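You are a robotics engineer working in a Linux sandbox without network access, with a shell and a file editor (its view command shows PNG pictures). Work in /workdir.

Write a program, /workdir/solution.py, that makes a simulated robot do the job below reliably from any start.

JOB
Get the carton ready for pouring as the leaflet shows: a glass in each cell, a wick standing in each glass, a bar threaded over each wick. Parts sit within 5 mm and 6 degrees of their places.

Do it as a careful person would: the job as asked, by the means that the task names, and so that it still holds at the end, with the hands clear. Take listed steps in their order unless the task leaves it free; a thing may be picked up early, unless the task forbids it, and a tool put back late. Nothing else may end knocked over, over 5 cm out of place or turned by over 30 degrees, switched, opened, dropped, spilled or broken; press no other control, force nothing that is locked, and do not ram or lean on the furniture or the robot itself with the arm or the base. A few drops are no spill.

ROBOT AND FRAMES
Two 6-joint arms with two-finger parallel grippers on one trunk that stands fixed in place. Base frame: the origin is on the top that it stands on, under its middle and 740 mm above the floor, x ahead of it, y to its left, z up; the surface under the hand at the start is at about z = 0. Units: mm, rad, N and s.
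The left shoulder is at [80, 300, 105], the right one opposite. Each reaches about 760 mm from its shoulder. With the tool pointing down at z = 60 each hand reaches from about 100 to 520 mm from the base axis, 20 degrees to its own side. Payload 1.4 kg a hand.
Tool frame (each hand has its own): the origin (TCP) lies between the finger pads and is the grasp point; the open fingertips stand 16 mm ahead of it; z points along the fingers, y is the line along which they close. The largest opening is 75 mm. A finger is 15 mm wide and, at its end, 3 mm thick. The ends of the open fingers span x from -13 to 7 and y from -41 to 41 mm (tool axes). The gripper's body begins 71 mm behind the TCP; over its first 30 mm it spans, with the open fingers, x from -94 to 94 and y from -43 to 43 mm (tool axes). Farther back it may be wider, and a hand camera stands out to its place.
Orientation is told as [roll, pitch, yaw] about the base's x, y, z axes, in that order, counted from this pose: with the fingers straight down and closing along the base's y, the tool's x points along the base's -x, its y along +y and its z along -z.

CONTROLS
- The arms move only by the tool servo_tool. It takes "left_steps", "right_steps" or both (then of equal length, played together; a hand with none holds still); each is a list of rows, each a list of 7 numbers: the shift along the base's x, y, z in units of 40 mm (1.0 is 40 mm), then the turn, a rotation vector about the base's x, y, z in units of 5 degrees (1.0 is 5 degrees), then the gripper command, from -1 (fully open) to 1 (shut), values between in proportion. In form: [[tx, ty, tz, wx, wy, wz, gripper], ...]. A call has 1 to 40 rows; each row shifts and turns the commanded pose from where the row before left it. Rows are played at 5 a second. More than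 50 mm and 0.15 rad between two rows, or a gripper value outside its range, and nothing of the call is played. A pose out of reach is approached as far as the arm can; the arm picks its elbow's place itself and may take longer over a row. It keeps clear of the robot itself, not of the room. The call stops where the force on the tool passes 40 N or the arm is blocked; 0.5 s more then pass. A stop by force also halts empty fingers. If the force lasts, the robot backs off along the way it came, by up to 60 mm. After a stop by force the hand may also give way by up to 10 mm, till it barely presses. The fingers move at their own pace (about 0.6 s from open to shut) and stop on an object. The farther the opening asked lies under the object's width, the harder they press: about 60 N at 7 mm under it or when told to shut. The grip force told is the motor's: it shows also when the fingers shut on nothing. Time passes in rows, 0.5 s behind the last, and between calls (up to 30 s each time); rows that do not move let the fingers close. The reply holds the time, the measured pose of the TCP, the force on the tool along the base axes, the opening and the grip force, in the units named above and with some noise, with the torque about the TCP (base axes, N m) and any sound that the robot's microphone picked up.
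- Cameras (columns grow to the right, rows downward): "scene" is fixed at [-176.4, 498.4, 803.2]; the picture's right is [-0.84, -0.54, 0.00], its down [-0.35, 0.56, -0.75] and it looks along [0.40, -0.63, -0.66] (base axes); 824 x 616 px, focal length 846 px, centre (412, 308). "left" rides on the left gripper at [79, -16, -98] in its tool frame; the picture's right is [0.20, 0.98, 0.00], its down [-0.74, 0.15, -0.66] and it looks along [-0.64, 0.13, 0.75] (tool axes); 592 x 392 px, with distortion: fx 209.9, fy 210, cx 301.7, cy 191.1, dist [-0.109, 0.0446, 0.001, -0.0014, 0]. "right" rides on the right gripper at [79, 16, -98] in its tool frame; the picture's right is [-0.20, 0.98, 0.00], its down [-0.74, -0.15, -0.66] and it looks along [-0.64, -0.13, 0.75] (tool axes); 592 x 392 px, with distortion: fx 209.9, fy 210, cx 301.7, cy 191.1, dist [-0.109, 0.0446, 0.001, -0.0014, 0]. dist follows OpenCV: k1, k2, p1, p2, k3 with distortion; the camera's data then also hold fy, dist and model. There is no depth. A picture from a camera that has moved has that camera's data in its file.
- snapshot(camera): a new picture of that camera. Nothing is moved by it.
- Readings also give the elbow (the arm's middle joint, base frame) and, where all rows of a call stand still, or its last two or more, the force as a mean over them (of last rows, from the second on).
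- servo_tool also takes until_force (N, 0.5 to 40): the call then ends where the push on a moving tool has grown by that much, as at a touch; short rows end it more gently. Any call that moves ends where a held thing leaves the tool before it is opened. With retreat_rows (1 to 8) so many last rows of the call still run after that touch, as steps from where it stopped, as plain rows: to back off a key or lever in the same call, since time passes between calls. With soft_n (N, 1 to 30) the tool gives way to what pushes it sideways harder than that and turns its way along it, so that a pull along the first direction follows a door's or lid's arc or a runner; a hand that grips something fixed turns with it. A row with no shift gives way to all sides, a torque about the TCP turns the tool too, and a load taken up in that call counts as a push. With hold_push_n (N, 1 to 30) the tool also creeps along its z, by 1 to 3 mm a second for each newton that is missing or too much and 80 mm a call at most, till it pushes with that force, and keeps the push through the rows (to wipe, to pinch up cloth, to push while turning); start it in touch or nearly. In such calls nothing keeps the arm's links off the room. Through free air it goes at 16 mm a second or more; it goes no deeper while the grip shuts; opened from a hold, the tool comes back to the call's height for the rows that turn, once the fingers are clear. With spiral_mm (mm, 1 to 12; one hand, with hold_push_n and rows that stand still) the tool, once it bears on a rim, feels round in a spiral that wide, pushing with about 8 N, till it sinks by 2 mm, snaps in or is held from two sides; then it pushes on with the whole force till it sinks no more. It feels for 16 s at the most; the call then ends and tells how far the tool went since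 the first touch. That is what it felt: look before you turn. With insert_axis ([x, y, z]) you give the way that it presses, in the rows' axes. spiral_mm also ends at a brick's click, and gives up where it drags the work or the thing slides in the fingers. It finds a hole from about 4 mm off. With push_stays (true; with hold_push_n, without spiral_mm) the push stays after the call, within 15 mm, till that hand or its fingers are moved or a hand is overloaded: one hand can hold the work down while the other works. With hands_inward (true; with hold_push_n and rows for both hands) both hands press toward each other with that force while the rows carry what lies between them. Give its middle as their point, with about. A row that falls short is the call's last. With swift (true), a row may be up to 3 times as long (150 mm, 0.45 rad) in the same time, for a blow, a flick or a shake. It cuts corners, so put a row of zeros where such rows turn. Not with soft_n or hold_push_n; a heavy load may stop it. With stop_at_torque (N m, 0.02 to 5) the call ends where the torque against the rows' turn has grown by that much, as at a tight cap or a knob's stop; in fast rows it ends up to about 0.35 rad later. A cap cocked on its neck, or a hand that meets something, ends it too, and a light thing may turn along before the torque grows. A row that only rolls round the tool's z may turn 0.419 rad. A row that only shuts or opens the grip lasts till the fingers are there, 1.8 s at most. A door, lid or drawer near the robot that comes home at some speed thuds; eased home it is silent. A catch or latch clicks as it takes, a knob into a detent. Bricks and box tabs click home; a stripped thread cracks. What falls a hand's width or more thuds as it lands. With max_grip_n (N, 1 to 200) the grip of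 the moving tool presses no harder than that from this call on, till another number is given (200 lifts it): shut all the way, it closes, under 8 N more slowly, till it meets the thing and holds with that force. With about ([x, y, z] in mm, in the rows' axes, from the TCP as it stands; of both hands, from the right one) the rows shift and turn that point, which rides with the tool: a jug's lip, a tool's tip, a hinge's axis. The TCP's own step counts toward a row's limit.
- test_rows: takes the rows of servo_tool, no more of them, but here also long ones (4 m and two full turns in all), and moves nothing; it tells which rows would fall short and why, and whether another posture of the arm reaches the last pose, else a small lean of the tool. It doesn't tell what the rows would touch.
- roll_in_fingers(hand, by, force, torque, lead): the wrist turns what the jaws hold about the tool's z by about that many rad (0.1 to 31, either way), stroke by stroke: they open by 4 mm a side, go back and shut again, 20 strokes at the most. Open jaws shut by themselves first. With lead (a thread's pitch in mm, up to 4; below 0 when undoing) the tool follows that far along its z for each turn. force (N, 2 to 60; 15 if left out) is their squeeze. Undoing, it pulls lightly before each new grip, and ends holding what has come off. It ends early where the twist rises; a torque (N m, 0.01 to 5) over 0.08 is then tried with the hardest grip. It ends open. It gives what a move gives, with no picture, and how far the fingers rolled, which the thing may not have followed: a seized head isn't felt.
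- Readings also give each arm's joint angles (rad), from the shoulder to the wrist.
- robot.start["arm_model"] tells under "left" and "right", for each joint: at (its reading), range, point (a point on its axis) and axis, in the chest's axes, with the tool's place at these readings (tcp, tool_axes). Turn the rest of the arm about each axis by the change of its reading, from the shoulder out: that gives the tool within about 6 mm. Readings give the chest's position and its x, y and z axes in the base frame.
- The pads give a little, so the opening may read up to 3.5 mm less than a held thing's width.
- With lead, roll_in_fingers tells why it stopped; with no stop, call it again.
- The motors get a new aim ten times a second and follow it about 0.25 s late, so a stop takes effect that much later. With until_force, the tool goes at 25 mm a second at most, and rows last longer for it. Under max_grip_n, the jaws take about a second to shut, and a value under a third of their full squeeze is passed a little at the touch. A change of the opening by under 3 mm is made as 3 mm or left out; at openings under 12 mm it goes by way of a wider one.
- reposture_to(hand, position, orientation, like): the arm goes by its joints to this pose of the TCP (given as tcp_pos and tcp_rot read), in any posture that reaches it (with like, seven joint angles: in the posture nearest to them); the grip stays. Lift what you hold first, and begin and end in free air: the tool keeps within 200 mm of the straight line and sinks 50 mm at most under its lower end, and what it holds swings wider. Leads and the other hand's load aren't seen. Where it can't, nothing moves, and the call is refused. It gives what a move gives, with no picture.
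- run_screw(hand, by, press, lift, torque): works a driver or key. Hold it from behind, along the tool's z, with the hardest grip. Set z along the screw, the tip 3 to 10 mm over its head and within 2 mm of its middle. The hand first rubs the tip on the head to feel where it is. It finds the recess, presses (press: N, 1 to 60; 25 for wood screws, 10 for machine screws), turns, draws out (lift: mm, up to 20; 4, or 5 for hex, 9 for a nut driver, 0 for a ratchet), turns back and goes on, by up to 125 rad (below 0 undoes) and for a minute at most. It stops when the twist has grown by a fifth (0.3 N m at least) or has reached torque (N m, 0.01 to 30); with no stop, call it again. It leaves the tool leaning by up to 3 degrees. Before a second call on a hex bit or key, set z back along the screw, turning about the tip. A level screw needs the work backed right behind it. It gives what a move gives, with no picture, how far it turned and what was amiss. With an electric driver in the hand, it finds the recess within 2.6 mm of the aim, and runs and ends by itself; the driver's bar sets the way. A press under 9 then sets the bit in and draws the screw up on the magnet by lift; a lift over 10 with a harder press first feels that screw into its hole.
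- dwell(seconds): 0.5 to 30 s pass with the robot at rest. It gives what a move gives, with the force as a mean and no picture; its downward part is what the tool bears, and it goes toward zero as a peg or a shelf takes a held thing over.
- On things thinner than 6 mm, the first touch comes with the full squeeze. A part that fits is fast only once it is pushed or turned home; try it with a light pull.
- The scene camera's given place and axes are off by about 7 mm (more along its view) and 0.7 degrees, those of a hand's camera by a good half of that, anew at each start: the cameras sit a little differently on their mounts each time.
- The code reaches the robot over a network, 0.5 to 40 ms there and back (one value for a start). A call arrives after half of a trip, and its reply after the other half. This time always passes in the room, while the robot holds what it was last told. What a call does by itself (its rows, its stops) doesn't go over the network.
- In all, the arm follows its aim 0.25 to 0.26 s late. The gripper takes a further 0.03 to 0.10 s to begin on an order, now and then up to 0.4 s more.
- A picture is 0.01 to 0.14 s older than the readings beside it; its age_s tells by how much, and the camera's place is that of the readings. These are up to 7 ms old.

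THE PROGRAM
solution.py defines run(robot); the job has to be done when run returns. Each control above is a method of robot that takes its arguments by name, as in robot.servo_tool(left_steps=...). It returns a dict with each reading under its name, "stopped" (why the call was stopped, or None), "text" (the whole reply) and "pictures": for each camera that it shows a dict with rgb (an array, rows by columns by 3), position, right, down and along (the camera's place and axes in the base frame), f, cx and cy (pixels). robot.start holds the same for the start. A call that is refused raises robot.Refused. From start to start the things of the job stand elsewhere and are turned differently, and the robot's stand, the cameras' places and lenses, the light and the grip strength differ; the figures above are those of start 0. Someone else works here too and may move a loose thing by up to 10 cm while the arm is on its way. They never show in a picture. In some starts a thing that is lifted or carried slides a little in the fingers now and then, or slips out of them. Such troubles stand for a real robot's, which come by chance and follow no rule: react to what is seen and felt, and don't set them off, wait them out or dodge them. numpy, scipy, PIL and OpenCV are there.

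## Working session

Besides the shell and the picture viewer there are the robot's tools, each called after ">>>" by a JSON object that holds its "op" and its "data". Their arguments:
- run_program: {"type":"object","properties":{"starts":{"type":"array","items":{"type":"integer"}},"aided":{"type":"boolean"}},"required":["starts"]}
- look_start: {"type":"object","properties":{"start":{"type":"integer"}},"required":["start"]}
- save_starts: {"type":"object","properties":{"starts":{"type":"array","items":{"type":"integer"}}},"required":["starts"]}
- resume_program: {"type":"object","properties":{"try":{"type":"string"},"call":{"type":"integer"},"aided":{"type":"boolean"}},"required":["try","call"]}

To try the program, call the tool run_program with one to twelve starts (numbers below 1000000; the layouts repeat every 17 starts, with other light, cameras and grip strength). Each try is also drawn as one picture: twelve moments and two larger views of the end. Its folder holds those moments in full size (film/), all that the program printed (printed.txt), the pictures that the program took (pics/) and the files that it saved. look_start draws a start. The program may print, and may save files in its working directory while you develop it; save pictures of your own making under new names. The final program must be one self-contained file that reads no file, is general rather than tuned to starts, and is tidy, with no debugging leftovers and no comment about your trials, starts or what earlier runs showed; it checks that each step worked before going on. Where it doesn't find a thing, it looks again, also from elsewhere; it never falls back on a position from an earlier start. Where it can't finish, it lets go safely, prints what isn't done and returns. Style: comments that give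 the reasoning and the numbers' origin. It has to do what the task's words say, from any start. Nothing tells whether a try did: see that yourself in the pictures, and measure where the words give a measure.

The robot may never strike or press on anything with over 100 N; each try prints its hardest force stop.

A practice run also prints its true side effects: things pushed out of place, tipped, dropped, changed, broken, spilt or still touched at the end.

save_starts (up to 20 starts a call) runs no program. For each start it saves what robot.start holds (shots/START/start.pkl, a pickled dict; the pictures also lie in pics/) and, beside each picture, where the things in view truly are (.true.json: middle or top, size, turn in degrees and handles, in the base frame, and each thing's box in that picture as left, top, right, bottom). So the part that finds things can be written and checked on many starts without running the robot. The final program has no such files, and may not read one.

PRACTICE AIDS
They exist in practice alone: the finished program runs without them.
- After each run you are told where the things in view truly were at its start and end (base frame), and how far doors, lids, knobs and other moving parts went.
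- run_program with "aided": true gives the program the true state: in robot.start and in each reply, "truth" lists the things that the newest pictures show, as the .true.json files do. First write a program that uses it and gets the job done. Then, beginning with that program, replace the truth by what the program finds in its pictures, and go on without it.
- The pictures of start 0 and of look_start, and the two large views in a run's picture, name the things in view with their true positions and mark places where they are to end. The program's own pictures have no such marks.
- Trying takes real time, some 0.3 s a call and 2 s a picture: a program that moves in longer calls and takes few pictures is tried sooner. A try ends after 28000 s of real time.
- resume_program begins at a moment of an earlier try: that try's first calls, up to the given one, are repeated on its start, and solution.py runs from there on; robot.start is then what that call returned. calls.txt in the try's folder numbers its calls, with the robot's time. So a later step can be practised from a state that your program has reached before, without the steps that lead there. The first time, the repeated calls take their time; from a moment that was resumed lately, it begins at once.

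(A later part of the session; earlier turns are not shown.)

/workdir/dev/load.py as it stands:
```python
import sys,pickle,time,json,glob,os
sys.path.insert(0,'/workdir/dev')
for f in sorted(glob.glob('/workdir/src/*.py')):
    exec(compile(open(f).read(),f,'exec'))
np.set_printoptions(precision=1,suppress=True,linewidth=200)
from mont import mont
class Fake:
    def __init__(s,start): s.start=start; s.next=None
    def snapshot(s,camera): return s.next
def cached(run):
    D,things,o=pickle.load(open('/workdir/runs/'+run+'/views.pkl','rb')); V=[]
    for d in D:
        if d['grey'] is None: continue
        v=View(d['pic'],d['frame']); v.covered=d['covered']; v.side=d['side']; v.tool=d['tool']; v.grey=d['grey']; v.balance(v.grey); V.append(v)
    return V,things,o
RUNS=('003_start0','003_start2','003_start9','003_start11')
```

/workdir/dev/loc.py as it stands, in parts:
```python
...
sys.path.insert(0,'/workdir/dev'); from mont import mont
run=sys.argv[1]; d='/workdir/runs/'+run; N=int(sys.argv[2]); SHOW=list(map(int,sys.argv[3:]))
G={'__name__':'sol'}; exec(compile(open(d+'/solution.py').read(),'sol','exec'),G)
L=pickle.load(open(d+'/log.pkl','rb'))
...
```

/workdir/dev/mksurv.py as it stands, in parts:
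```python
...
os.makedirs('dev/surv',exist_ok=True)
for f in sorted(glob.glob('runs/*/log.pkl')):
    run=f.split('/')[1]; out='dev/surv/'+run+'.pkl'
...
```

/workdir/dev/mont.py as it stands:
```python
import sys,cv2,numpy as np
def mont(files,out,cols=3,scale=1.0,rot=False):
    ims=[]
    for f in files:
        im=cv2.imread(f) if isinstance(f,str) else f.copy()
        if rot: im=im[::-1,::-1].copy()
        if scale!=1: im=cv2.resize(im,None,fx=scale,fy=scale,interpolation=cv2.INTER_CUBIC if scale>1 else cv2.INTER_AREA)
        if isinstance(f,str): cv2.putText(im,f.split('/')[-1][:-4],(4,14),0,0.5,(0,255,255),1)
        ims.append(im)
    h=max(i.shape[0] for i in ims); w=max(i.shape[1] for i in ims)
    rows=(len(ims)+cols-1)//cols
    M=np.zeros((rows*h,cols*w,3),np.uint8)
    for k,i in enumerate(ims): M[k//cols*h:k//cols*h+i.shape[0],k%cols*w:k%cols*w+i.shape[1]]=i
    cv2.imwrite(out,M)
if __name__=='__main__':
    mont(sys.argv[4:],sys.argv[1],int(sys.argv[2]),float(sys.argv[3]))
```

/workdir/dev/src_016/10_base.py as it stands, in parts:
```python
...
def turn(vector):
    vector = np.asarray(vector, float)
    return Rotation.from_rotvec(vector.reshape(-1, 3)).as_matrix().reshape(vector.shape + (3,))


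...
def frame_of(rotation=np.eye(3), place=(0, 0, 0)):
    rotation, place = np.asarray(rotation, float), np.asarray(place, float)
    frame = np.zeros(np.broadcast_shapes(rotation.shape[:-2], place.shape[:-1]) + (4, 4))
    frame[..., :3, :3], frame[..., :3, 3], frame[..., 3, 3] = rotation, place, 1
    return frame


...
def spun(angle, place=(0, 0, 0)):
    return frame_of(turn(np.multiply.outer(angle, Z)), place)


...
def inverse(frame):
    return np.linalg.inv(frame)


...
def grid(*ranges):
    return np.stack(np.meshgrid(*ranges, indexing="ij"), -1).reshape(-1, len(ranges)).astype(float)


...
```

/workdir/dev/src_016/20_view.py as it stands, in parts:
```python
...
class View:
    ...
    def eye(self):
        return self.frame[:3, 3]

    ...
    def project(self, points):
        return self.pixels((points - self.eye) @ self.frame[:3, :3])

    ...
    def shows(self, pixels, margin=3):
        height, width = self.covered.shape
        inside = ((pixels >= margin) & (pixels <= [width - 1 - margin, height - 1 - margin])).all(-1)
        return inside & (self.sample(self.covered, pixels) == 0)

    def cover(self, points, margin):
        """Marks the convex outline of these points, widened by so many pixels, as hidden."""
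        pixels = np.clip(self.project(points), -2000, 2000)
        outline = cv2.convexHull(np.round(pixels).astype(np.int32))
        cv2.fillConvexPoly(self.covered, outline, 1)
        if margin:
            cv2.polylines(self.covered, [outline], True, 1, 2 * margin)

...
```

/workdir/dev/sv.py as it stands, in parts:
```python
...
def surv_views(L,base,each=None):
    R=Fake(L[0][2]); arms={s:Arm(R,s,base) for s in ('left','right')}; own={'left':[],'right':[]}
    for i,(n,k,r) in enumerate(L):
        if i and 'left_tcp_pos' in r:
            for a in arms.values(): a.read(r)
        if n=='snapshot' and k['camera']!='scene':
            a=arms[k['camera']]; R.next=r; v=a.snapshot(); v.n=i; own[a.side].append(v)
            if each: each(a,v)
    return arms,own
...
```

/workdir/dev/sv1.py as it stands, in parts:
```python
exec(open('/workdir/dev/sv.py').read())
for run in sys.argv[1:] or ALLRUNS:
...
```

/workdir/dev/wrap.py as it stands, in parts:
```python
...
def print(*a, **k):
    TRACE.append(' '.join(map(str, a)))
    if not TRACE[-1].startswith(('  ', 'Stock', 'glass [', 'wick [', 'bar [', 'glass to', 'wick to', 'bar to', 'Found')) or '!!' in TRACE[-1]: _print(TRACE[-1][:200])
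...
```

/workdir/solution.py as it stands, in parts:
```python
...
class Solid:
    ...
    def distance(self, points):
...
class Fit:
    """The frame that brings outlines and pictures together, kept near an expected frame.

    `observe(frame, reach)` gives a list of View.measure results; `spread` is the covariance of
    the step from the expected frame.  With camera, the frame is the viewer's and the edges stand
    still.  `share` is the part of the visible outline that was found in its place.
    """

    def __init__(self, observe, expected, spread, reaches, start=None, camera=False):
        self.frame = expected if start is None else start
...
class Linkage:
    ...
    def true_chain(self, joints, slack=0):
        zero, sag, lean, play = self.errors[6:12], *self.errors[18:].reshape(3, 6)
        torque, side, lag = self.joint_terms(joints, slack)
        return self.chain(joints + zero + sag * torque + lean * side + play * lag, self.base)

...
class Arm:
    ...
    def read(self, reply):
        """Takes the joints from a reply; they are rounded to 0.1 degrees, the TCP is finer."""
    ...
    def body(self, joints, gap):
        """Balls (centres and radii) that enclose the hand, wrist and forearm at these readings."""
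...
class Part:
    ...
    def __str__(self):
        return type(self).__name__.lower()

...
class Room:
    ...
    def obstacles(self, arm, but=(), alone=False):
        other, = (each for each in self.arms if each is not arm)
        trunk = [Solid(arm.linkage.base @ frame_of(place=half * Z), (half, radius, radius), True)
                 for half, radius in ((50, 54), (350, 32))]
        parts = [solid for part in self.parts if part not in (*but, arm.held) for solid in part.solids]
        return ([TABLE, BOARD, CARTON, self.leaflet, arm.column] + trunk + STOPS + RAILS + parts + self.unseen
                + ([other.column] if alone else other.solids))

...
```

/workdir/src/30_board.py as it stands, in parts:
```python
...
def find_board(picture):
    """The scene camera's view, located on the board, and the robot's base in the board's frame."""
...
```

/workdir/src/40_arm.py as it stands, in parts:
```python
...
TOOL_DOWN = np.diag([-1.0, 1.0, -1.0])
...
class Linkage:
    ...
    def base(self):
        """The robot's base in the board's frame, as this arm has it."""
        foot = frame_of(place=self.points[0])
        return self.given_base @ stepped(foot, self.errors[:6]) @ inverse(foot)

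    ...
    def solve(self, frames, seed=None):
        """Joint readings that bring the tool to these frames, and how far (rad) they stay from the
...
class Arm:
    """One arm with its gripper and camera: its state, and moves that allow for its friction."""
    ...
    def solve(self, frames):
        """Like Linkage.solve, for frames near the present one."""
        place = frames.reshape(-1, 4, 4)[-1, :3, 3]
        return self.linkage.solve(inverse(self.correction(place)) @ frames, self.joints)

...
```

```bash
cd /workdir; ls shots | tr '\n' ' '; ls shots/0 shots/0/pics; python3 -c "
import json,glob
f=glob.glob('shots/0/pics/*scene.true.json')[0]; d=json.load(open(f)); print(str(d)[:1500])"; sed -n 1,40p runs/016_start33/trace.txt | cut -c1-220
```

```text
0 1 10 11 12 13 14 15 16 2 3 4 5 6 7 8 9 shots/0:
pics
start.pkl

shots/0/pics:
000_left.json
000_left.png
000_left.true.json
000_right.json
000_right.png
000_right.true.json
000_scene.json
000_scene.png
000_scene.true.json
{'time_s': 0.0, 'things': [{'name': 'petal glass', 'centre': [248.0, 32.0, 43.0], 'size': [52.0, 49.0, 60.0], 'yaw': -2.0, 'tilt': 0, 'foot_top_z': [13.0, 73.0], 'box': [292, 414, 339, 477]}, {'name': 'long wick', 'centre': [225.0, -365.0, 59.0], 'size': [20.0, 20.0, 92.0], 'yaw': -90.0, 'tilt': 0, 'foot_top_z': [13.0, 105.0], 'box': [490, 236, 503, 292]}, {'name': 'centring bar', 'centre': [225.0, -465.0, 28.0], 'size': [90.0, 24.0, 6.0], 'yaw': -90.0, 'tilt': 0, 'foot_top_z': [25.0, 31.0], 'box': [509, 227, 547, 263]}, {'name': 'petal glass', 'centre': [156.0, 25.0, 43.0], 'size': [52.0, 49.0, 60.0], 'yaw': 49.0, 'tilt': 0, 'foot_top_z': [13.0, 73.0], 'box': [364, 444, 412, 508]}, {'name': 'long wick', 'centre': [285.0, -365.0, 59.0], 'size': [20.0, 20.0, 92.0], 'yaw': -90.0, 'tilt': 0, 'foot_top_z':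 [13.0, 105.0], 'box': [454, 223, 467, 278]}, {'name': 'centring bar', 'centre': [285.0, -465.0, 28.0], 'size': [90.0, 24.0, 6.0], 'yaw': -90.0, 'tilt': 0, 'foot_top_z': [25.0, 31.0], 'box': [474, 215, 512, 250]}, {'name': 'petal glass', 'centre': [313.0, 172.0, 43.0], 'size': [52.0, 49.0, 60.0], 'yaw': 80.0, 'tilt': 0, 'foot_top_z': [13.0, 73.0], 'box': [186, 473, 212, 528]}, {'name': 'long wick', 'centre': [345.0, -365.0, 59.0], 'size': [20.0, 20.0, 92.0], 'yaw': -90.0, 'tilt': 0, 'foot_top_z': [13.0, 105.0], 'box': [419, 210, 433, 264]}, {'name': 'centring bar', 'centre': [345.0, -465.0, 28.0], 'size': [90.0, 24.0, 6.0], 'yaw': -90.0, 'tilt': 0, 'foot_top_z': [25.0, 31.0], 'b
Found [('glass', [-81.1, 160.1, 42.9], 0.0, 0.81), ('glass', [7.6, 348.9, 43.0], 0.0, 0.77), ('glass', [106.1, -48.3, 43.1], 0.0, 0.54), ('glass', [-230.3, 137.4, 21.5], 1.46, 0.31)]
Found [('wick', [-30.0, -195.1, 59.0], 0.0, 0.67), ('wick', [-90.1, -195.0, 58.9], 0.01, 0.63), ('wick', [30.1, -195.2, 59.0], 0.0, 0.57), ('wick', [89.9, -195.1, 59.0], 0.0, 0.54)]
Found [('bar', [-30.0, -295.0, 28.0], 0.0, 0.81), ('bar', [-89.8, -295.1, 28.0], 0.0, 0.78), ('bar', [30.1, -295.0, 28.1], 0.0, 0.68), ('bar', [90.0, -295.3, 28.1], 0.0, 0.63)]
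glass [-230.3  137.4   21.5] left 8.2 fault inf
    #38 glass ok 0.46 (0.47 0.57) at [-230.5  137.4   21.5] moved [-0.2  0.  -0. ] tilt 83 yaw -123 err [ 1.5 -0.6  0.5] true tilt 84 yaw -90
      settle (1.5, 2.5, 0.05) calls 1 from [ -0.6  -0.3 -11.5 -11.6   0.4   0.8] to [-0.4  0.7 -0.8  0.3  0.8  0.6] worst 0.6
    #40 glass MOVED 0.55 (0.46 0.59) at [-230.   137.7   21.5] moved [ 0.5  0.3 -0. ] tilt 85 yaw -98 err [ 2.  -0.3  0.5] true tilt 84 yaw -90
  !! call 41 stopped: stopped in row 34 (left hand): the force on the tool passed its limit at 46 N (the readings are from after the stop); the commanded pose is now the measured one
Trouble: the left arm stopped in row 34 (left hand): the force on the tool passed its limit at 46 N (the readings are from after the stop); the commanded pose is now the measured one
    #53 glass ok 0.94 (0.69 0.69) at [-81.1 160.   42.8] moved [ 0.  -0.1 -0.1] tilt 1 yaw 5 err [-0.1 -0.  -0.2] true tilt 0 yaw -130
Found [('glass', [-230.0, 137.5, 21.5], 1.46, 0.43)]
glass [-230.   137.5   21.5] left 7.9 fault inf
    #55 glass ok 0.51 (0.48 0.57) at [-230.   137.4   21.5] moved [ 0.1 -0.1 -0. ] tilt 84 yaw -115 err [ 2.  -0.6  0.5] true tilt 84 yaw -90
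      settle (1.5, 2.5, 0.05) calls 4 from [ 2.  -1.3 -8.2 -3.3  0.1  0.5] to [ 0.3 -1.1  1.2 -1.6  0.4 -0.2] worst 0.8
    #60 glass MOVED 0.53 (0.47 0.57) at [-230.9  136.9   21.5] moved [-1.  -0.5 -0. ] tilt 86 yaw -95 err [ 1.1 -1.1  0.5] true tilt 84 yaw -90
  !! call 62 stopped: stopped in row 12 (left hand): the force on the tool passed its limit at 42 N (the readings are from after the stop); the commanded pose is now the measured one
Trouble: the left arm stopped in row 12 (left hand): the force on the tool passed its limit at 42 N (the readings are from after the stop); the commanded pose is now the measured one
Found [('glass', [-230.0, 138.1, 21.5], 1.49, 0.36)]
glass [-230.   138.1   21.5] left 8.3 fault inf
    #76 glass ok 0.69 (0.54 0.62) at [-230.1  138.    21.5] moved [-0.1 -0.1 -0. ] tilt 85 yaw 103 err [1.9 0.  0.5] true tilt 84 yaw -90
      settle (1.5, 2.5, 0.05) calls 1 from [-0.5  2.4 -7.1  4.8  1.7 -1.1] to [ 1.1 -0.2  2.4  0.8  0.4  0.4] worst 1.0
    #78 glass ok 0.69 (0.56 0.61) at [-230.1  138.    21.5] moved [-0.  0. -0.] tilt 85 yaw 103 err [1.9 0.  0.5] true tilt 84 yaw -90
      settle (1.5, 1, 0.04) calls 4 from [  1.2  -0.3 -43.1  18.1   4.2   0.7] to [-0.2  1.1  0.5  1.4 -0.6 -0.6] worst 0.7
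    #83 glass MOVED 0.79 (0.39 0.62) at [-229.5  136.3   21.5] moved [ 0.6 -1.8 -0. ] tilt 85 yaw 102 err [ 2.5 -1.7  0.5] true tilt 84 yaw -90
    #88 glass ok 0.89 (0.62 0.63) at [-229.2  137.1   39.6] moved [-0.1  0.1 -0. ] tilt 86 yaw 102 err [ 1.8  0.1 -0.4] true tilt 86 yaw -88
glass to [-105.    30.    34.5] cost 4.0
    #91 glass ok 0.94 (0.55 0.56) at [-106.1   32.7   57.3] moved [-0.2  0.  -0. ] tilt 85 yaw 115 err [0.9 0.7 0.3] true tilt 85 yaw -77
    #93 glass ok 0.94 (0.53 0.55) at [-106.1   32.6   57.4] moved [-0.3  0.  -0. ] tilt 85 yaw 115 err [0.9 0.6 0.4] true tilt 85 yaw -77
      settle (2, 3, 0.05) calls 5 from [ 1.1 -2.8 -6.4  0.   0.6 -0.9] to [-1.7 -0.6  2.3  0.4  0.9 -0.1] worst 0.9
    #100 glass ok 0.94 (0.54 0.57) at [-104.1   30.    48.5] moved [-0.3 -0.1 -0. ] tilt 85 yaw 114 err [ 0.9 -0.   0.5] true tilt 85 yaw -78
    #102 glass ok 0.97 (0.54 0.57) at [-104.2   30.1   48.4] moved [-0.3 -0.  -0. ] tilt 85 yaw 115 err [0.8 0.1 0.4] true tilt 85 yaw -78
      settle (0.8, 1.2, 0.025) calls 7 from [ -0.7  -0.4 -11.9   3.3   2.5  -0. ] to [ 1.7 -1.6  2.1  0.1 -0.4 -0.6] worst 2.9
    #111 glass ok 0.83 (0.50 0.50) at [-105.9   31.5   35.4] moved [-0.3 -0.2  0.1] tilt 84 yaw 116 err [1.1 0.5 0.4] true tilt 83 yaw -79
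      settle (0.8, 1.2, 0.025) calls 6 from [ 1.2 -1.8  1.7  0.7 -0.6  0.1] to [-1.3 -0.5 -1.4  1.1  0.3  0. ] worst 1.8
    #119 glass ok 0.88 (0.51 0.52) at [-103.6   29.7   38.2] moved [-0.3 -0.2  0.1] tilt 84 yaw 115 err [ 0.4 -0.3  1.2] true tilt 84 yaw -78
      settle (0.8, 1.2, 0.025) calls 2 from [-1.2  0.  -1.3  1.4  0.5  0.2] to [-0.   0.6  0.5  1.  -0.1 -0.1] worst 0.7
    #123 glass ok 0.71 (0.48 0.49) at [-104.2   29.3   36.5] moved [-0.3 -0.2  0.1] tilt 84 yaw 116 err [0.8 0.3 0.5] true tilt 83 yaw -78
    #126 glass ok 0.80 (0.49 0.52) at [-104.5   29.8   35.4] moved [-0.3 -0.2  0.1] tilt 84 yaw 116 err [ 0.5 -0.2  0.4] true tilt 83 yaw -78
    #129 glass ok 0.77 (0.54 0.58) at [-104.5   29.    34.5] moved [ 0.  -0.8  0. ] tilt 84 yaw 116 err [0.5 2.  0.5] true tilt 84 yaw -79
glass [-104.5   29.    34.5] right 5.8 fault inf
```

```bash
cd /workdir; export OMP_NUM_THREADS=1; cat > dev/rp.py <<'EOF'
# replay(run,N): replays with the run's own code up to call N; gives G, job
import sys,pickle,os,glob,cv2,numpy as np
sys.path.insert(0,'/workdir/dev'); from mont import mont
class End(BaseException): pass
def replay(run,N,hook=None,L=None):
    d='/workdir/runs/'+run
    G={'__name__':'sol'}; exec(compile(open(d+'/solution.py').read(),'sol','exec'),G)
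    L=L or pickle.load(open(d+'/log.pkl','rb'))
    class Replay:
        class Refused(Exception): pass
        def __init__(s): s.start=L[0][2]; s.i=0
        def __getattr__(s,name):
            def call(**k):
                s.i+=1
                if s.i>N: raise End
                n,kk,r=L[s.i]; assert n==name,(s.i,n,name)
                if r.get('pictures'): r=dict(r,pictures={c:dict(p,rgb=cv2.imdecode(p['png'],1)) for c,p in r['pictures'].items()})
                return r
            return call
    R=Replay(); J=[]; oi=G['Job'].__init__
    def init(self,robot): J.append(self); oi(self,robot)
    G['Job'].__init__=init; G['_print']=lambda *a,**k:None
    if hook: hook(G,R,J)
    try: G['run'](R)
    except End: pass
    return G,J[0],L
EOF
cat > /tmp/x.py <<'EOF'
exec(open('/workdir/dev/rp.py').read())
def hook(G,R,J):
    osend=G['Arm'].send
    def send(self,rows,**o):
        try: osend(self,rows,**o)
        finally:
            if R.i in (39,41,61,62,81,82):
                job=J[0]; r=L0[R.i][2]
                print(R.i,len(rows),'joints',self.joints.round(2).tolist(),'tcp',r['left_tcp_pos'],'F',r['left_contact_force'],'T',r['left_wrist_torque'],'elbow',r['left_elbow'])
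                c,rad=self.body(self.joints,self.gap); B=G['inverse'](self.linkage.base)
                for k,s in enumerate(job.obstacles(self,job.parts)):
                    d=s.distance(c)-rad; i=d.argmin()
                    if d[i]<25: print('    solid',k,s.size,'%.1f'%d[i],'ball',i,'of',len(c),rad[i],'base',G['carried'](B,c[i][None])[0])
                tool,pts,_=self.linkage.true_chain(self.joints); print('    pts',G['carried'](B,pts).round().tolist(), 'toolz',(B@tool)[:3,2].round(2).tolist(),'toolx',(B@tool)[:3,0].round(2).tolist())
    G['Arm'].send=send
L0=pickle.load(open('/workdir/runs/016_start33/log.pkl','rb'))
G,job,L=replay('016_start33',83,hook,L0)
print(L0[41][2]['text'][:600])
EOF
python3 /tmp/x.py; ls runs/016_start33 runs/016_start33/film; sed -n 38,46p runs/016_start33/calls.txt | cut -c1-200
```

```text
39 12 joints [1.25, -0.17, 2.22, 0.89, 1.2, -1.74] tcp [128.6, 30.7, 68.4] F [0.0, -1.1, 1.5] T [0.06, 0.01, 0.03] elbow [52.1, 324.0, 365.0]
    pts [[60.0, 300.0, 64.0], [66.0, 281.0, 105.0], [52.0, 324.0, 365.0], [129.0, 91.0, 304.0], [147.0, 38.0, 242.0], [126.0, 63.0, 200.0]] toolz [-0.24, -0.32, -0.92] toolx [0.97, -0.01, -0.26]
41 37 joints [1.09, -0.41, 2.72, 0.28, 0.96, -1.84] tcp [129.4, 33.6, 32.6] F [0.0, 3.8, 4.3] T [0.18, -0.02, -0.01] elbow [21.1, 376.1, 347.1]
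    solid 0 [ 900. 1200.   25.] -0.5 ball 3 of 288 0 base [137.1  45.   -3.1]
    pts [[60.0, 300.0, 64.0], [69.0, 282.0, 105.0], [21.0, 376.0, 347.0], [122.0, 180.0, 225.0], [156.0, 114.0, 185.0], [131.0, 120.0, 138.0]] toolz [-0.28, -0.66, -0.7] toolx [0.96, -0.14, -0.25]
61 37 joints [1.15, -0.4, 2.69, 0.33, 1.04, -1.81] tcp [125.8, 35.8, 28.5] F [-3.9, 18.9, 26.6] T [1.21, -0.02, 0.11] elbow [27.0, 375.2, 348.9]
    solid 0 [ 900. 1200.   25.] -3.7 ball 3 of 288 0 base [134.5  48.9  -4.8]
    pts [[60.0, 300.0, 64.0], [68.0, 282.0, 105.0], [26.0, 376.0, 348.0], [117.0, 172.0, 230.0], [146.0, 106.0, 188.0], [124.0, 115.0, 141.0]] toolz [-0.25, -0.62, -0.75] toolx [0.97, -0.12, -0.23]
62 12 joints [1.15, -0.41, 2.69, 0.34, 1.04, -1.82] tcp [126.7, 35.8, 31.5] F [-0.2, 3.7, 5.2] T [0.24, -0.03, -0.06] elbow [25.0, 376.9, 346.8]
    solid 0 [ 900. 1200.   25.] -0.9 ball 3 of 288 0 base [135.5  48.7  -2. ]
    pts [[60.0, 300.0, 64.0], [68.0, 282.0, 105.0], [25.0, 379.0, 347.0], [117.0, 174.0, 232.0], [147.0, 107.0, 190.0], [124.0, 116.0, 143.0]] toolz [-0.25, -0.62, -0.74] toolx [0.97, -0.12, -0.22]
81 5 joints [1.07, 0.27, 2.01, 1.01, 1.29, 1.22] tcp [113.4, 23.2, 27.5] F [-0.6, 0.2, -0.3] T [0.03, 0.01, 0.03] elbow [104.1, 219.8, 359.0]
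    solid 0 [ 900. 1200.   25.] 6.2 ball 107 of 288 0 base [118.7  58.8   6.3]
    solid 5 [50. 54. 54.] 20.3 ball 272 of 288 22 base [ 77.5   3.3 135.1]
    solid 6 [350.  32.  32.] 23.6 ball 272 of 288 22 base [ 77.5   3.3 135.1]
    pts [[60.0, 300.0, 64.0], [70.0, 282.0, 105.0], [103.0, 221.0, 359.0], [211.0, 23.0, 246.0], [226.0, -5.0, 168.0], [198.0, 28.0, 138.0]] toolz [-0.26, -0.04, -0.96] toolx [-0.96, -0.08, 0.26]
82 5 joints [1.06, 0.27, 2.01, 1.01, 1.28, 1.22] tcp [114.0, 23.6, 28.0] F [1.5, -0.9, 0.6] T [-0.02, -0.02, -0.08] elbow [104.1, 219.8, 359.0]
    solid 0 [ 900. 1200.   25.] 6.5 ball 107 of 288 0 base [118.6  59.3   6.6]
    solid 5 [50. 54. 54.] 22.2 ball 272 of 288 22 base [ 79.5   3.8 136. ]
    pts [[60.0, 300.0, 64.0], [70.0, 282.0, 105.0], [104.0, 221.0, 359.0], [213.0, 25.0, 245.0], [229.0, -3.0, 167.0], [200.0, 30.0, 137.0]] toolz [-0.27, -0.04, -0.96] toolx [-0.96, -0.09, 0.28]
clock: 103.6
left_tcp_pos: [129.4, 33.6, 32.6]
left_tcp_rot: [0.737, -0.342, 3.042]
left_contact_force: [0.0, 3.8, 4.3]
left_wrist_torque: [0.18, -0.02, -0.01]
left_finger_gap: 74.9
left_grip_force: 0.0
left_joint angles: [1.093, -0.41, 0.0, 2.719, 0.284, 0.958, -1.838]
left_elbow: [21.1, 376.1, 347.1]
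right_tcp_pos: [299.5, -383.9, 212.0]
right_tcp_rot: [0.002, -0.613, -0.293]
right_contact_force: [-0.3, 0.3, -0.5]
right_wrist_torque: [-0.01, -0.01, 0.0]
right_finger_gap: 74.9
right_grip_force: 0.1
right_joint angles: [-0.353, -0.41, 0.0, 1.871, 1.068, 1.534, -0.049]
right_elbow: [-20.2, -271
runs/016_start33:
calls.txt
film
film.png
log.pkl
pics
printed.txt
solution.py
trace.txt

runs/016_start33/film:
00_0s.png
01_424s.png
02_574s.png
03_684s.png
04_723s.png
05_787s.png
06_838s.png
07_850s.png
08_884s.png
09_927s.png
10_939s.png
11_976s.png
38 92.4 s snapshot
39 95.8 s servo_tool
40 95.8 s snapshot
41 103.6 s servo_tool
42 104.3 s servo_tool
43 109.5 s servo_tool
44 111.0 s servo_tool
45 114.2 s servo_tool
46 114.2 s snapshot
```

```bash
cd /workdir; export OMP_NUM_THREADS=1; cat > /tmp/x.py <<'EOF'
exec(open('/workdir/dev/load.py').read())
P=grid([-45,0,45],np.linspace(-120,120,9),[50,100,150])
for s in range(17):
    st=pickle.load(open('shots/%d/start.pkl'%s,'rb')); sv,base=find_board(st['pictures']['scene']); R=Fake(st)
    out=[]
    for side,o in (('left',1),('right',-1)):
        arm=Arm(R,side,base)
        for ang,r,z in ((0.35,250,210),(0.7,250,210),(1.0,250,210),(0.7,330,190),(0.5,360,190))[:5 if o>0 else 1]:
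            tool=(arm.linkage.base@spun(ang*o,arm.linkage.points[0]*[1,1,0])@frame_of(turn(-0.6*Y)@TOOL_DOWN,(r,0,z)))
            arm.joints,room=arm.linkage.solve(tool); sv.covered[:]=0
            for so in arm.solids: sv.cover(so.corners,0)
            out.append('%3d'%(100*(1-sv.shows(sv.project(P)).mean())))
    print(s,inverse(base)[:2,3].round(),out,sv.eye.round())
EOF
python3 /tmp/x.py; python3 dev/mont.py pics/a.png 4 0.7 $(for s in 0 1 2 3 4 5 6 7 8 9 10 11 12 13 14 15; do echo shots/$s/pics/000_left.png; done)
```

```text
0 [ 315. -167.] ['  0', '  0', '  0', '  0', '  0', '  0'] [-486.  671.  798.]
1 [ 359. -120.] [' 19', ' 24', ' 32', ' 19', '  9', '  0'] [-837.  764.  913.]
2 [ 371. -213.] ['  0', '  0', '  0', '  0', '  0', '  0'] [-442.  521.  980.]
3 [ 369. -213.] ['  0', '  0', '  0', '  0', '  0', '  0'] [-492.  578.  894.]
4 [ 312. -175.] [' 18', ' 34', ' 40', '  0', '  0', '  0'] [-671.  646.  653.]
5 [ 347. -175.] [' 16', ' 29', ' 38', ' 12', '  1', '  0'] [-625.  632.  667.]
6 [ 362. -172.] ['  0', '  0', '  0', '  0', '  0', '  0'] [-358.  534.  953.]
7 [ 380. -100.] [' 33', ' 24', ' 16', ' 20', ' 22', '  0'] [-1190.  1331.  1519.]
8 [ 320. -229.] ['  0', '  0', '  0', '  0', '  0', '  0'] [-492.  507.  967.]
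9 [373. -74.] ['  0', '  0', '  0', '  0', '  0', '  0'] [-277.  523.  918.]
10 [ 361. -217.] [' 38', ' 35', ' 34', ' 33', ' 27', '  0'] [-751. 1009.  869.]
11 [ 328. -223.] ['  0', '  0', '  0', '  0', '  0', '  0'] [-434.  538.  935.]
12 [ 364. -125.] ['  2', '  0', '  1', '  2', '  0', '  0'] [-530.  591.  766.]
13 [ 357. -121.] ['  0', '  0', '  0', '  0', '  0', '100'] [ -946. -1013.  1208.]
14 [ 312. -212.] ['  0', '  0', '  0', '  0', '  0', '  0'] [-462.  732.  785.]
15 [ 354. -100.] [' 12', '  2', '  1', '  0', '  3', '  0'] [-766. 1035. 1356.]
16 [ 355. -106.] [' 29', '  7', '  1', '  1', '  6', '  0'] [-532.  889. 1038.]
```

View /workdir/pics/a.png

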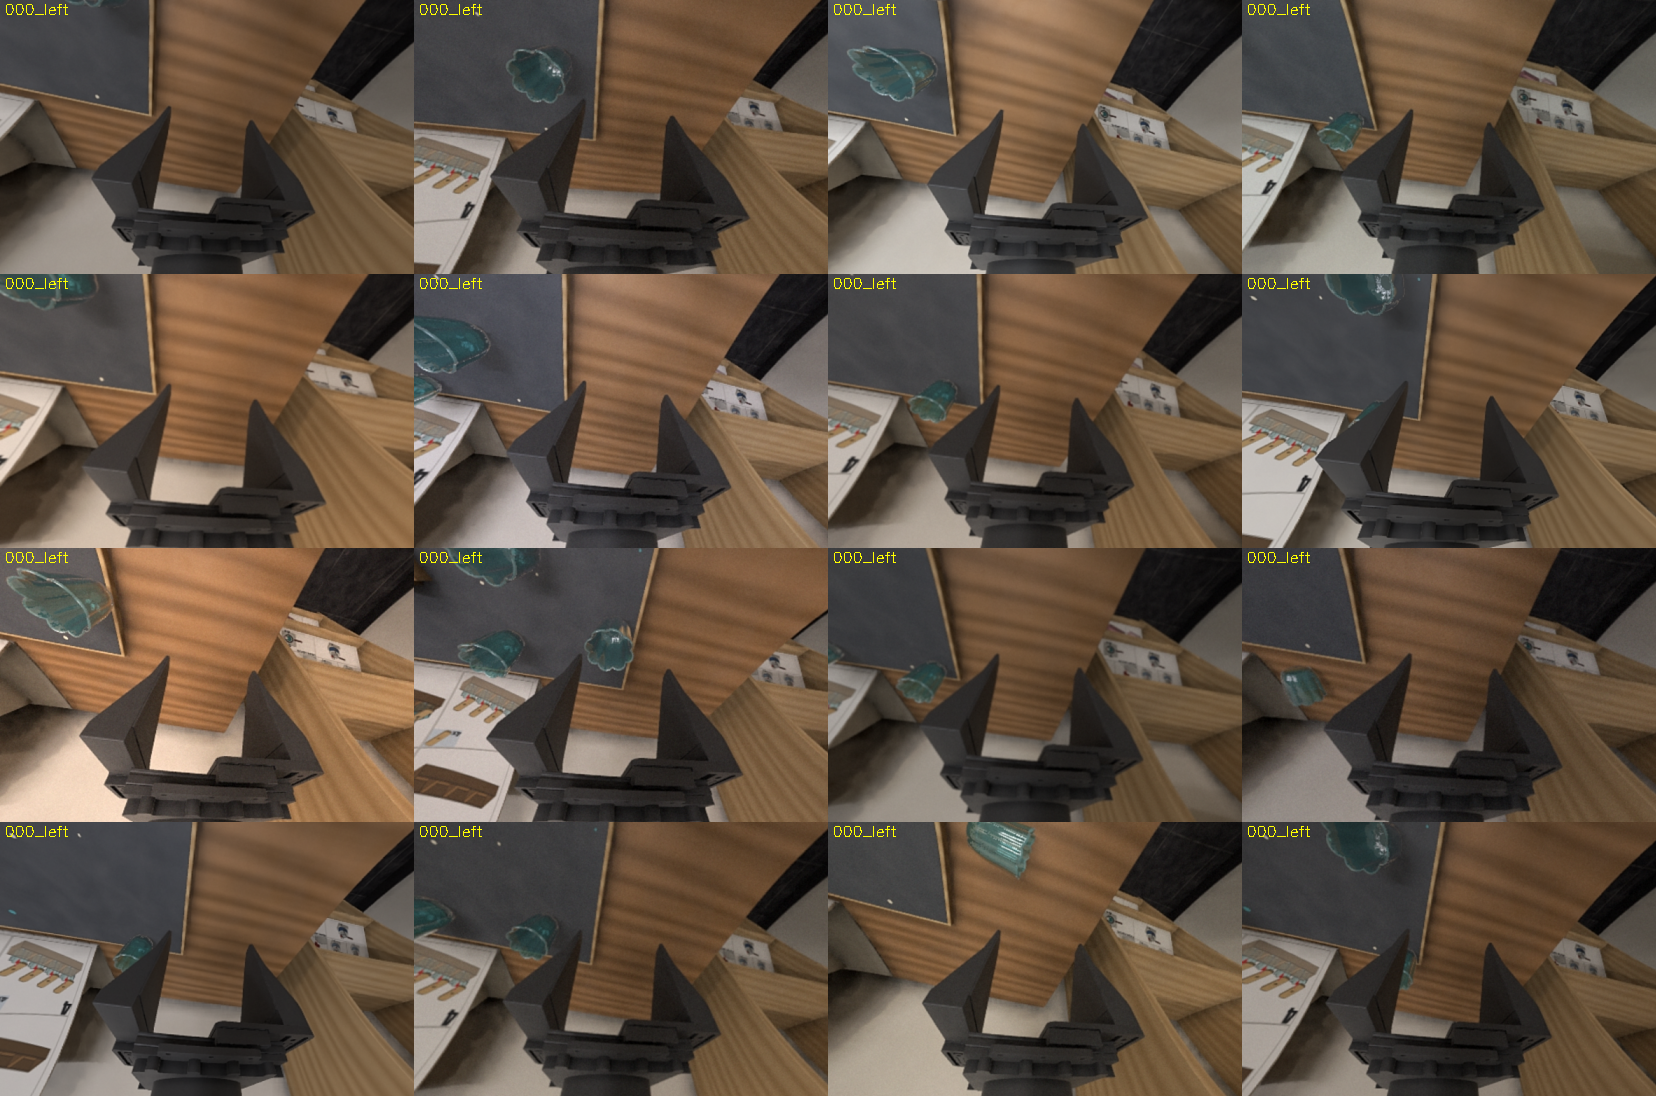

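```bash
cd /workdir; python3 dev/mont.py pics/a.png 2 1 $(for s in 7 13 15 10; do echo shots/$s/pics/000_scene.png; done)
```

```text
(no output)
```

View /workdir/pics/a.png

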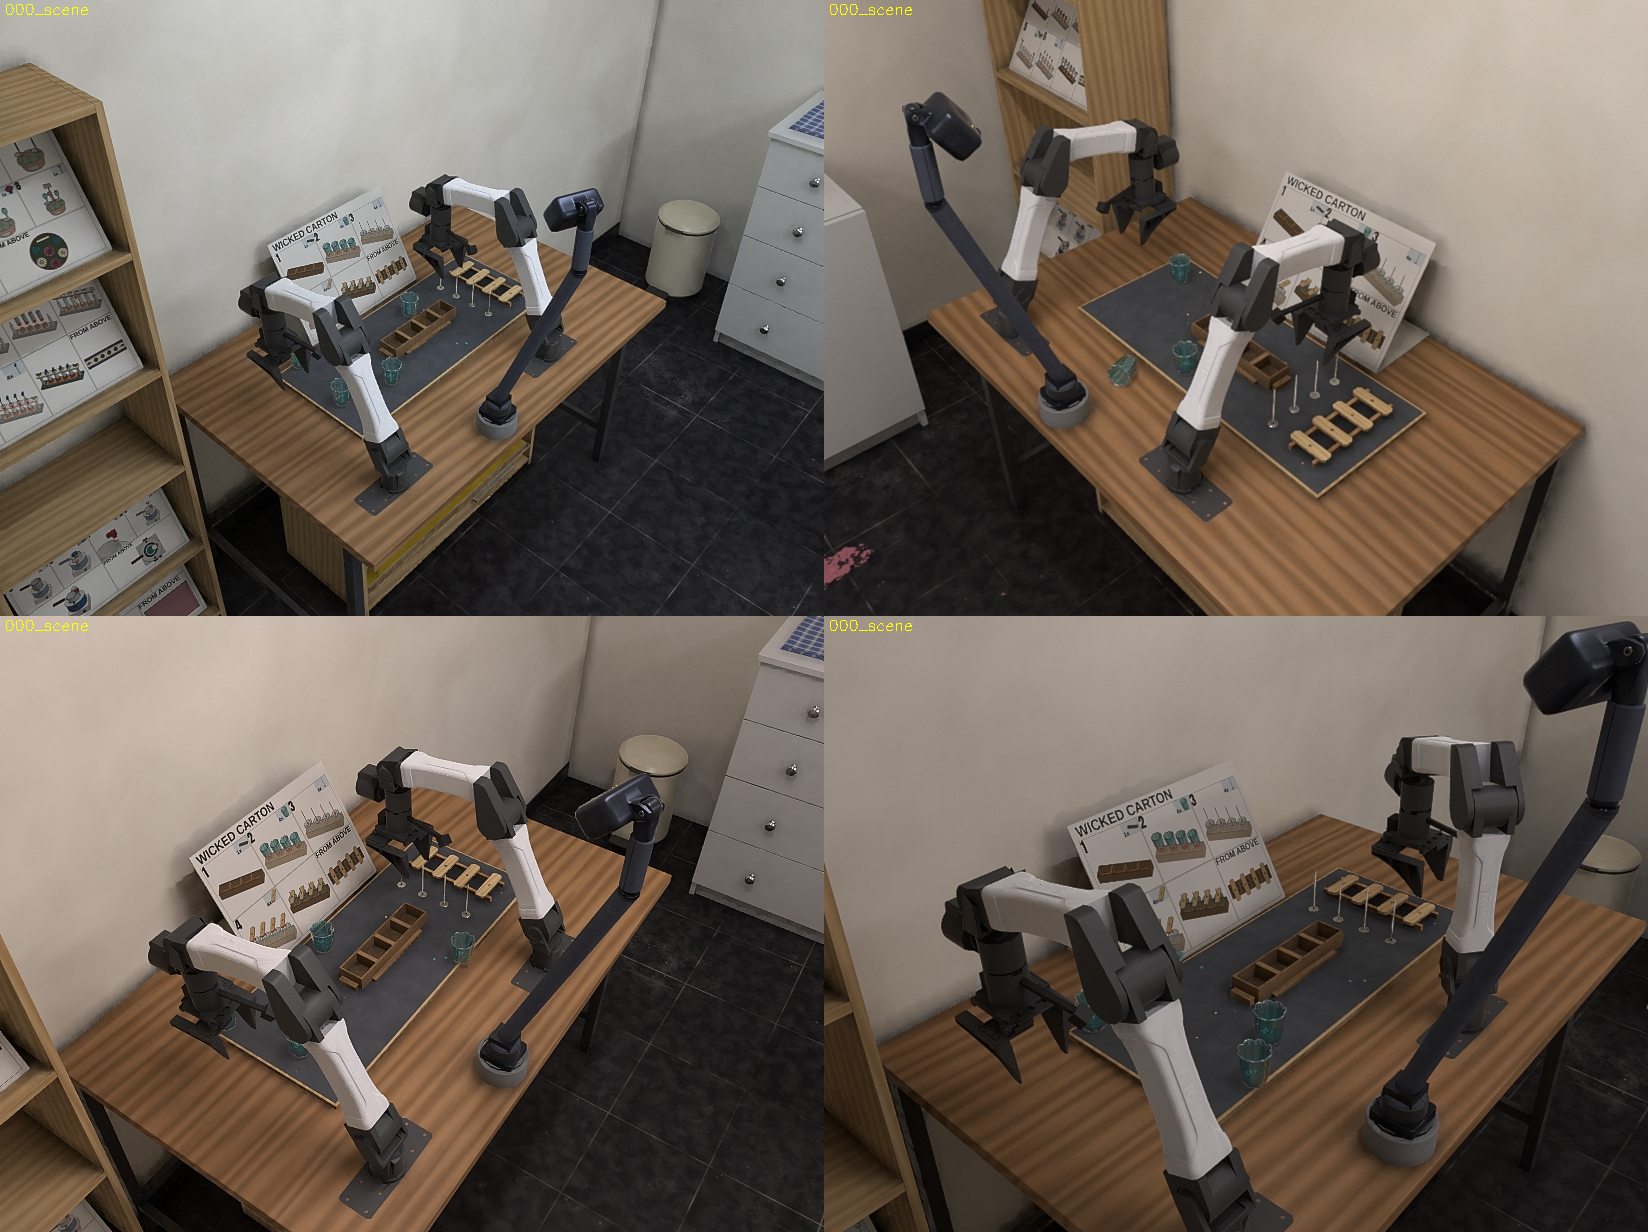

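```bash
cd /workdir; export OMP_NUM_THREADS=1; cat > /tmp/x.py <<'EOF'
exec(open('/workdir/dev/load.py').read())
def ray(v,p):
    return v.frame[:3,:3]@np.append((np.array(p)-v.centre)/v.focal,1)
def hit(v,p,z=0):
    r=ray(v,p); return v.eye+r*(z-v.eye[2])/r[2]
V={}
for s in (7,13,15,10):
    st=pickle.load(open('shots/%d/start.pkl'%s,'rb')); V[s],b=find_board(st['pictures']['scene']); print(s,V[s].distortion,b[:3,3])
print(7,[hit(V[7],p) for p in ((177,405),(372,567),(665,303))])
print(13,[hit(V[13],p) for p in ((366,198),(104,315),(759,428))])
print(15,[hit(V[15],p) for p in ((63,447),(672,260),(470,168))])
print(10,[hit(V[10],p) for p in ((58,452),(498,198))])
# shelf's front right edge: vertical planes
for s,ps in ((7,((100,103),(222,612))),(13,((221,0),(296,228))),(15,((0,300),(130,615))),(10,((0,370),(95,615)))):
    for p in ps: r=ray(V[s],p); print(s,V[s].eye[:2],'dir',np.degrees(np.arctan2(r[1],r[0])).round(1),'y at x=0,50,100:',[round(V[s].eye[1]+(x-V[s].eye[0])*r[1]/r[0]) for x in (0,50,100,150)])
EOF
python3 /tmp/x.py
```

```text
7 [0. 0. 0. 0. 0.] [-378.   106.3    0. ]
13 [0. 0. 0. 0. 0.] [-356.9  120.6    0. ]
15 [0. 0. 0. 0. 0.] [-353.8   99.7    0. ]
10 [0. 0. 0. 0. 0.] [-360.7  216.8    0. ]
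7 [array([269.1, 609.7,   0. ]), array([-425.7,  615.5,   -0. ]), array([-428.6, -594.7,    0. ])]
13 [array([369. , 601.8,   0. ]), array([-424.1,  598.9,    0. ]), array([ 366.3, -609.6,    0. ])]
15 [array([346.4, 595.4,   0. ]), array([-427. , -604.9,    0. ]), array([ 177.2, -654.4,    0. ])]
10 [array([317.4, 613.1,   0. ]), array([ 367.8, -607.8,    0. ])]
7 [-1190.3  1330.6] dir -26.0 y at x=0,50,100: [749, 725, 700, 676]
7 [-1190.3  1330.6] dir -25.8 y at x=0,50,100: [756, 732, 708, 684]
13 [ -946.2 -1013.2] dir 59.9 y at x=0,50,100: [618, 705, 791, 877]
13 [ -946.2 -1013.2] dir 56.4 y at x=0,50,100: [412, 487, 563, 638]
15 [-766.3 1034.5] dir -22.0 y at x=0,50,100: [725, 705, 685, 665]
15 [-766.3 1034.5] dir -20.3 y at x=0,50,100: [752, 733, 715, 696]
10 [-750.6 1009.4] dir -18.2 y at x=0,50,100: [763, 746, 730, 713]
10 [-750.6 1009.4] dir -19.6 y at x=0,50,100: [742, 724, 706, 688]
```

```bash
cd /workdir; for s in 28 31 42; do echo == $s; grep -n -B4 -A3 "^Trouble" runs/016_start$s/trace.txt | cut -c1-190; done
```

```text
== 28
57-glass [218.  259.6  21.5] right 16.2 fault inf
58-    #142 glass MOVED 0.35 (0.26 0.40) at [218.4 257.6  21.5] moved [ 0.4 -1.9  0. ] tilt 83 yaw 44 err [-1.6 -2.4  0.5] true tilt 84 yaw -93
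59-      settle (1.5, 2.5, 0.05) calls 5 from [  2.4  -0.1 -13.5   8.6  -1.3   6.7] to [-0.2 -0.1 -0.9  0.6  0.4  0.3] worst 0.4
60-    #148 glass LOST 0.25 (0.26 0.31) at [218.4 257.6  21.5] moved [0. 0. 0.] tilt 83 yaw 44 err [-1.6 -2.4  0.5] true tilt 84 yaw -93
61:Trouble: the glass is not where it should be
62-    #158 glass ok 0.85 (0.66 0.68) at [ 0.6 92.9 45.9] moved [ 0.1  0.1 -0.1] tilt 0 yaw 89 err [-0.4 -0.1 -0.1] true tilt 0 yaw -45
63-    #158 glass ok 0.96 (0.74 0.75) at [-0.2 32.3 45.9] moved [ 0.1  0.4 -0.1] tilt 0 yaw -0 err [-0.2  0.3 -0.1] true tilt 0 yaw -45
64-Found [('glass', [217.6, 260.9, 21.5], 1.48, 0.28)]
--
70-    #166 glass MOVED 0.38 (0.25 0.42) at [222.3 264.8  21.6] moved [-0.7  1.6  0. ] tilt 87 yaw -75 err [2.3 4.8 0.6] true tilt 84 yaw -93
71-    #171 glass MOVED 0.58 (0.44 0.61) at [219.8 264.8  33. ] moved [ 0.1 -0.  -2.3] tilt 92 yaw -86 err [ 2.8  1.8 -1. ] true tilt 83 yaw -92
72-glass to [-35.  270.   34.5] cost 5.1
73-    #174 glass MOVED 0.69 (0.37 0.77) at [-31.9 280.9  52.1] moved [ 3.4  8.4 -1.5] tilt 95 yaw 160 err [ 3.1  5.9 -4.9] true tilt 74 yaw 149
74:Trouble: the glass has slid too far to go there
75-    #177 glass ok 0.72 (0.76 0.00) at [-31.7 281.5  52.1] moved [ 0.3  0.3 -0.1] tilt 95 yaw 160 err [ 3.3  6.5 -4.9] true tilt 74 yaw 149
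76-glass to [-105.   210.    41.3] cost 1.3
77-    #180 glass MOVED 0.60 (0.38 0.90) at [-103.8  212.8   63.3] moved [ 1.2 -1.4 -0.3] tilt 92 yaw -151 err [-0.8  5.8 -6.7] true tilt 70 yaw -168
--
113-    #260 glass ok 0.62 (0.72 0.74) at [-104.9  210.1   36.1] moved [-0.  -0.  -0.1] tilt 84 yaw 158 err [ 0.1 -2.9  0.1] true tilt 78 yaw 139
114-    #263 glass MOVED 0.62 (0.47 0.67) at [-107.1  210.4   34.4] moved [-2.2  0.3 -0.1] tilt 84 yaw 149 err [-1.1 -0.6  0.4] true tilt 84 yaw 143
115-glass [-107.1  210.4   34.4] left 3.8 fault inf
116-    #266 glass MOVED 0.63 (0.44 0.62) at [-104.9  210.3   34.5] moved [ 2.2 -0.1  0.1] tilt 89 yaw 154 err [ 1.1 -0.7  0.5] true tilt 84 yaw 143
117:Trouble: the left arm cannot reach there
118-    #276 glass ok 0.92 (0.69 0.72) at [ 0.5 92.9 45.8] moved [-0.1 -0.  -0.1] tilt 1 yaw 89 err [-0.5 -0.1 -0.2] true tilt 0 yaw -45
119-Found [('glass', [-106.3, 211.3, 34.5], 1.46, 0.34)]
120-glass [-106.3  211.3   34.5] right 3.2 fault inf
== 31
69-    #168 glass ok 0.75 (0.78 0.00) at [-1.5 34.5 84.8] moved [-0.3 -0.1 -0.1] tilt 4 yaw -90 err [ 0.5  0.5 -1.2] true tilt 3 yaw -180
70-      settle (0.8, 1.2, 0.025) calls 5 from [  1.   -2.  -36.4   6.    1.8  -0.9] to [-0.1 -0.   1.1  0.6  0.3  0.5] worst 0.9
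71-    #175 glass LOST 0.00 (0.00 0.00) at [ 0.8 31.2 47.4] moved [0. 0. 0.] tilt 2 yaw -91 err [ 0.8  1.2 -0.6] true tilt 0 yaw 179
72-    #175 glass LOST 0.00 (0.00 0.00) at [ 0.8 31.2 47.4] moved [0. 0. 0.] tilt 2 yaw -91 err [ 0.8  1.2 -0.6] true tilt 0 yaw 179
73:Trouble: the glass is not seen in the fingers
74-    #178 glass LOST 0.00 (0.00 0.00) at [ 0.8 31.2 47.2] moved [0. 0. 0.] tilt 2 yaw -91 err [ 0.8  1.2 -0.8] true tilt 0 yaw 179
75-    #178 glass LOST 0.00 (0.00 0.00) at [ 0.8 31.2 47.2] moved [0. 0. 0.] tilt 2 yaw -91 err [ 0.8  1.2 -0.8] true tilt 0 yaw 179
76-glass to [-105.  210.   43.] cost 2.5
--
110-    #245 glass ok 0.98 (0.77 0.00) at [-104.5  208.2   43.4] moved [0. 0. 0.] tilt 0 yaw -16 err [-0.5  0.2  0.4] true tilt 0 yaw -151
111-    #250 glass ok 0.97 (0.76 0.00) at [-105.2  207.7   67.2] moved [-0.   0.3  0.1] tilt 5 yaw -16 err [-0.2 -0.3  0.2] true tilt 5 yaw -151
112-glass to [ 0. 31. 46.] cost 3.3
113-    #253 glass MOVED 0.88 (0.08 0.69) at [-10.   25.4  97.9] moved [-2.4 -3.3  6.9] tilt 8 yaw 45 err [-0.  -2.6  1.9] true tilt 8 yaw -90
114:Trouble: the glass has slid too far to go there
115-    #256 glass ok 0.89 (0.67 0.70) at [-10.1  25.3  98. ] moved [-0.1 -0.1  0.1] tilt 8 yaw 45 err [-0.1 -2.7  1. ] true tilt 8 yaw -90
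116-glass to [105.   0.  43.] cost 2.2
117-    #258 glass ok 0.85 (0.66 0.70) at [-10.2  25.1  98.1] moved [-0.1 -0.3  0.2] tilt 8 yaw 45 err [-0.2 -2.9  1.1] true tilt 8 yaw -90
--
268-    #549 bar ok 0.98 (0.90 0.00) at [ -30.1 -294.9   28. ] moved [0. 0. 0.] tilt 0 yaw 90 err [-0.1  0.1 -0. ] true tilt 0 yaw -90
269-    #554 bar ok 0.73 (0.70 0.71) at [ -30.3 -294.8   53.3] moved [0.1 0.1 0.3] tilt 4 yaw 90 err [-0.3  0.2  0.3] true tilt 5 yaw -90
270-bar to [  0.1 -30.6  79. ] cost 0.6
271-  !! call 555 stopped: stopped in row 8 (right hand): the held thing left the tool; the commanded pose is now the measured one
272:Trouble: the right arm stopped in row 8 (right hand): the held thing left the tool; the commanded pose is now the measured one
273-    #567 bar ok 0.79 (0.71 0.71) at [  30.2 -295.1   27.9] moved [ 0.4 -0.2 -0.2] tilt 0 yaw 90 err [ 0.2 -0.1 -0.1] true tilt 0 yaw -90
274-    #567 bar ok 0.81 (0.74 0.74) at [  90.2 -295.1   27.9] moved [ 0.2  0.1 -0.1] tilt 0 yaw 90 err [ 0.2 -0.1 -0.1] true tilt 0 yaw -90
275-Found [('bar', [-18.5, -298.1, 27.8], 0.0, 0.8)]
== 42
55-    #146 glass ok 1.00 (0.70 0.72) at [ 0.2 92.7 45.9] moved [-0.2  0.1  0.1] tilt 0 yaw -0 err [ 0.2 -0.3 -0.1] true tilt 0 yaw 90
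56-    #149 glass ok 0.96 (0.72 0.74) at [ 0.2 92.7 46. ] moved [-0.1 -0.  -0. ] tilt 0 yaw -0 err [ 0.2 -0.3 -0. ] true tilt 0 yaw 90
57-glass [ 68.8 363.8  43.1] right 6.6 fault inf
58-    #152 glass LOST 0.00 (0.00 0.05) at [ 68.8 363.8  43.1] moved [0. 0. 0.] tilt 0 yaw 15 err [47.8 60.8  9.1] true tilt 84 yaw -52
59:Trouble: the glass is not where it should be
60-    #164 glass ok 0.92 (0.76 0.00) at [ 0.2 92.7 46. ] moved [0.  0.1 0. ] tilt 0 yaw -0 err [ 0.2 -0.3 -0. ] true tilt 0 yaw 90
61-Found [('glass', [22.1, 303.8, 34.5], 1.45, 0.36)]
62-glass [ 22.1 303.8  34.5] left 8.9 fault inf
--
74-    #192 glass ok 0.72 (0.78 0.00) at [-0.  34.2 84.6] moved [ 0.1 -0.  -0.1] tilt 4 yaw -90 err [-0.   0.2  0.6] true tilt 3 yaw 135
75-      settle (0.8, 1.2, 0.025) calls 7 from [ -0.9  -1.6 -36.2   6.    3.5  -0.6] to [ 1.  -1.5  1.9 -0.6 -0.3 -0.6] worst 2.3
76-    #201 glass LOST 0.60 (0.40 0.53) at [-2.3 31.8 46.3] moved [0. 0. 0.] tilt 0 yaw -90 err [-1.3 -0.2  0.3] true tilt 1 yaw 135
77-    #201 glass LOST 0.60 (0.40 0.55) at [-2.3 31.8 46.3] moved [0. 0. 0.] tilt 0 yaw -90 err [-1.3 -0.2  0.3] true tilt 1 yaw 135
78:Trouble: the glass is not seen in the fingers
79-    #204 glass LOST 0.60 (0.42 0.53) at [-2.4 31.9 46.4] moved [0. 0. 0.] tilt 0 yaw -90 err [-1.4 -0.1  0.4] true tilt 1 yaw 135
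80-    #204 glass LOST 0.60 (0.42 0.55) at [-2.4 31.9 46.4] moved [0. 0. 0.] tilt 0 yaw -90 err [-1.4 -0.1  0.4] true tilt 1 yaw 135
81-glass to [-70. 210.  43.] cost 2.5
--
93-    #237 glass ok 0.73 (0.77 0.00) at [-1.3 37.2 80.3] moved [ 0.1  0.7 -0.4] tilt 6 yaw -90 err [-0.3 -0.8  0.3] true tilt 7 yaw 135
94-      settle (1.5, 3, 0.05) calls 5 from [ -3.8  -6.5  13.6 -11.8   5.   -1.8] to [-0.2  1.4  0.5 -0.2  1.2 -0.9] worst 0.9
95-    #244 glass ok 0.74 (0.79 0.00) at [-4.  32.6 93.7] moved [ 0.   0.4 -0.2] tilt 6 yaw -90 err [ 0.  -0.4  0.7] true tilt 5 yaw 135
96-    #247 glass MOVED 0.77 (0.72 0.86) at [-75.  217.6  65.8] moved [-2.1  2.4 -1.3] tilt 1 yaw -44 err [-1.   1.6 -1.2] true tilt 2 yaw -180
97:Trouble: the glass has slid too far to go there
98-    #250 glass ok 0.74 (0.85 0.00) at [-76.4 216.5  64.8] moved [-0.1 -0.1 -0.1] tilt 1 yaw -44 err [-1.4  1.5 -1.2] true tilt 2 yaw -180
99-glass to [-105.  210.   43.] cost 1.0
100-    #253 glass ok 0.80 (0.91 0.00) at [-105.4  214.6   65. ] moved [-0.2 -0.1 -0.1] tilt 4 yaw -60 err [-0.4  1.6 -1. ] true tilt 6 yaw 165
```

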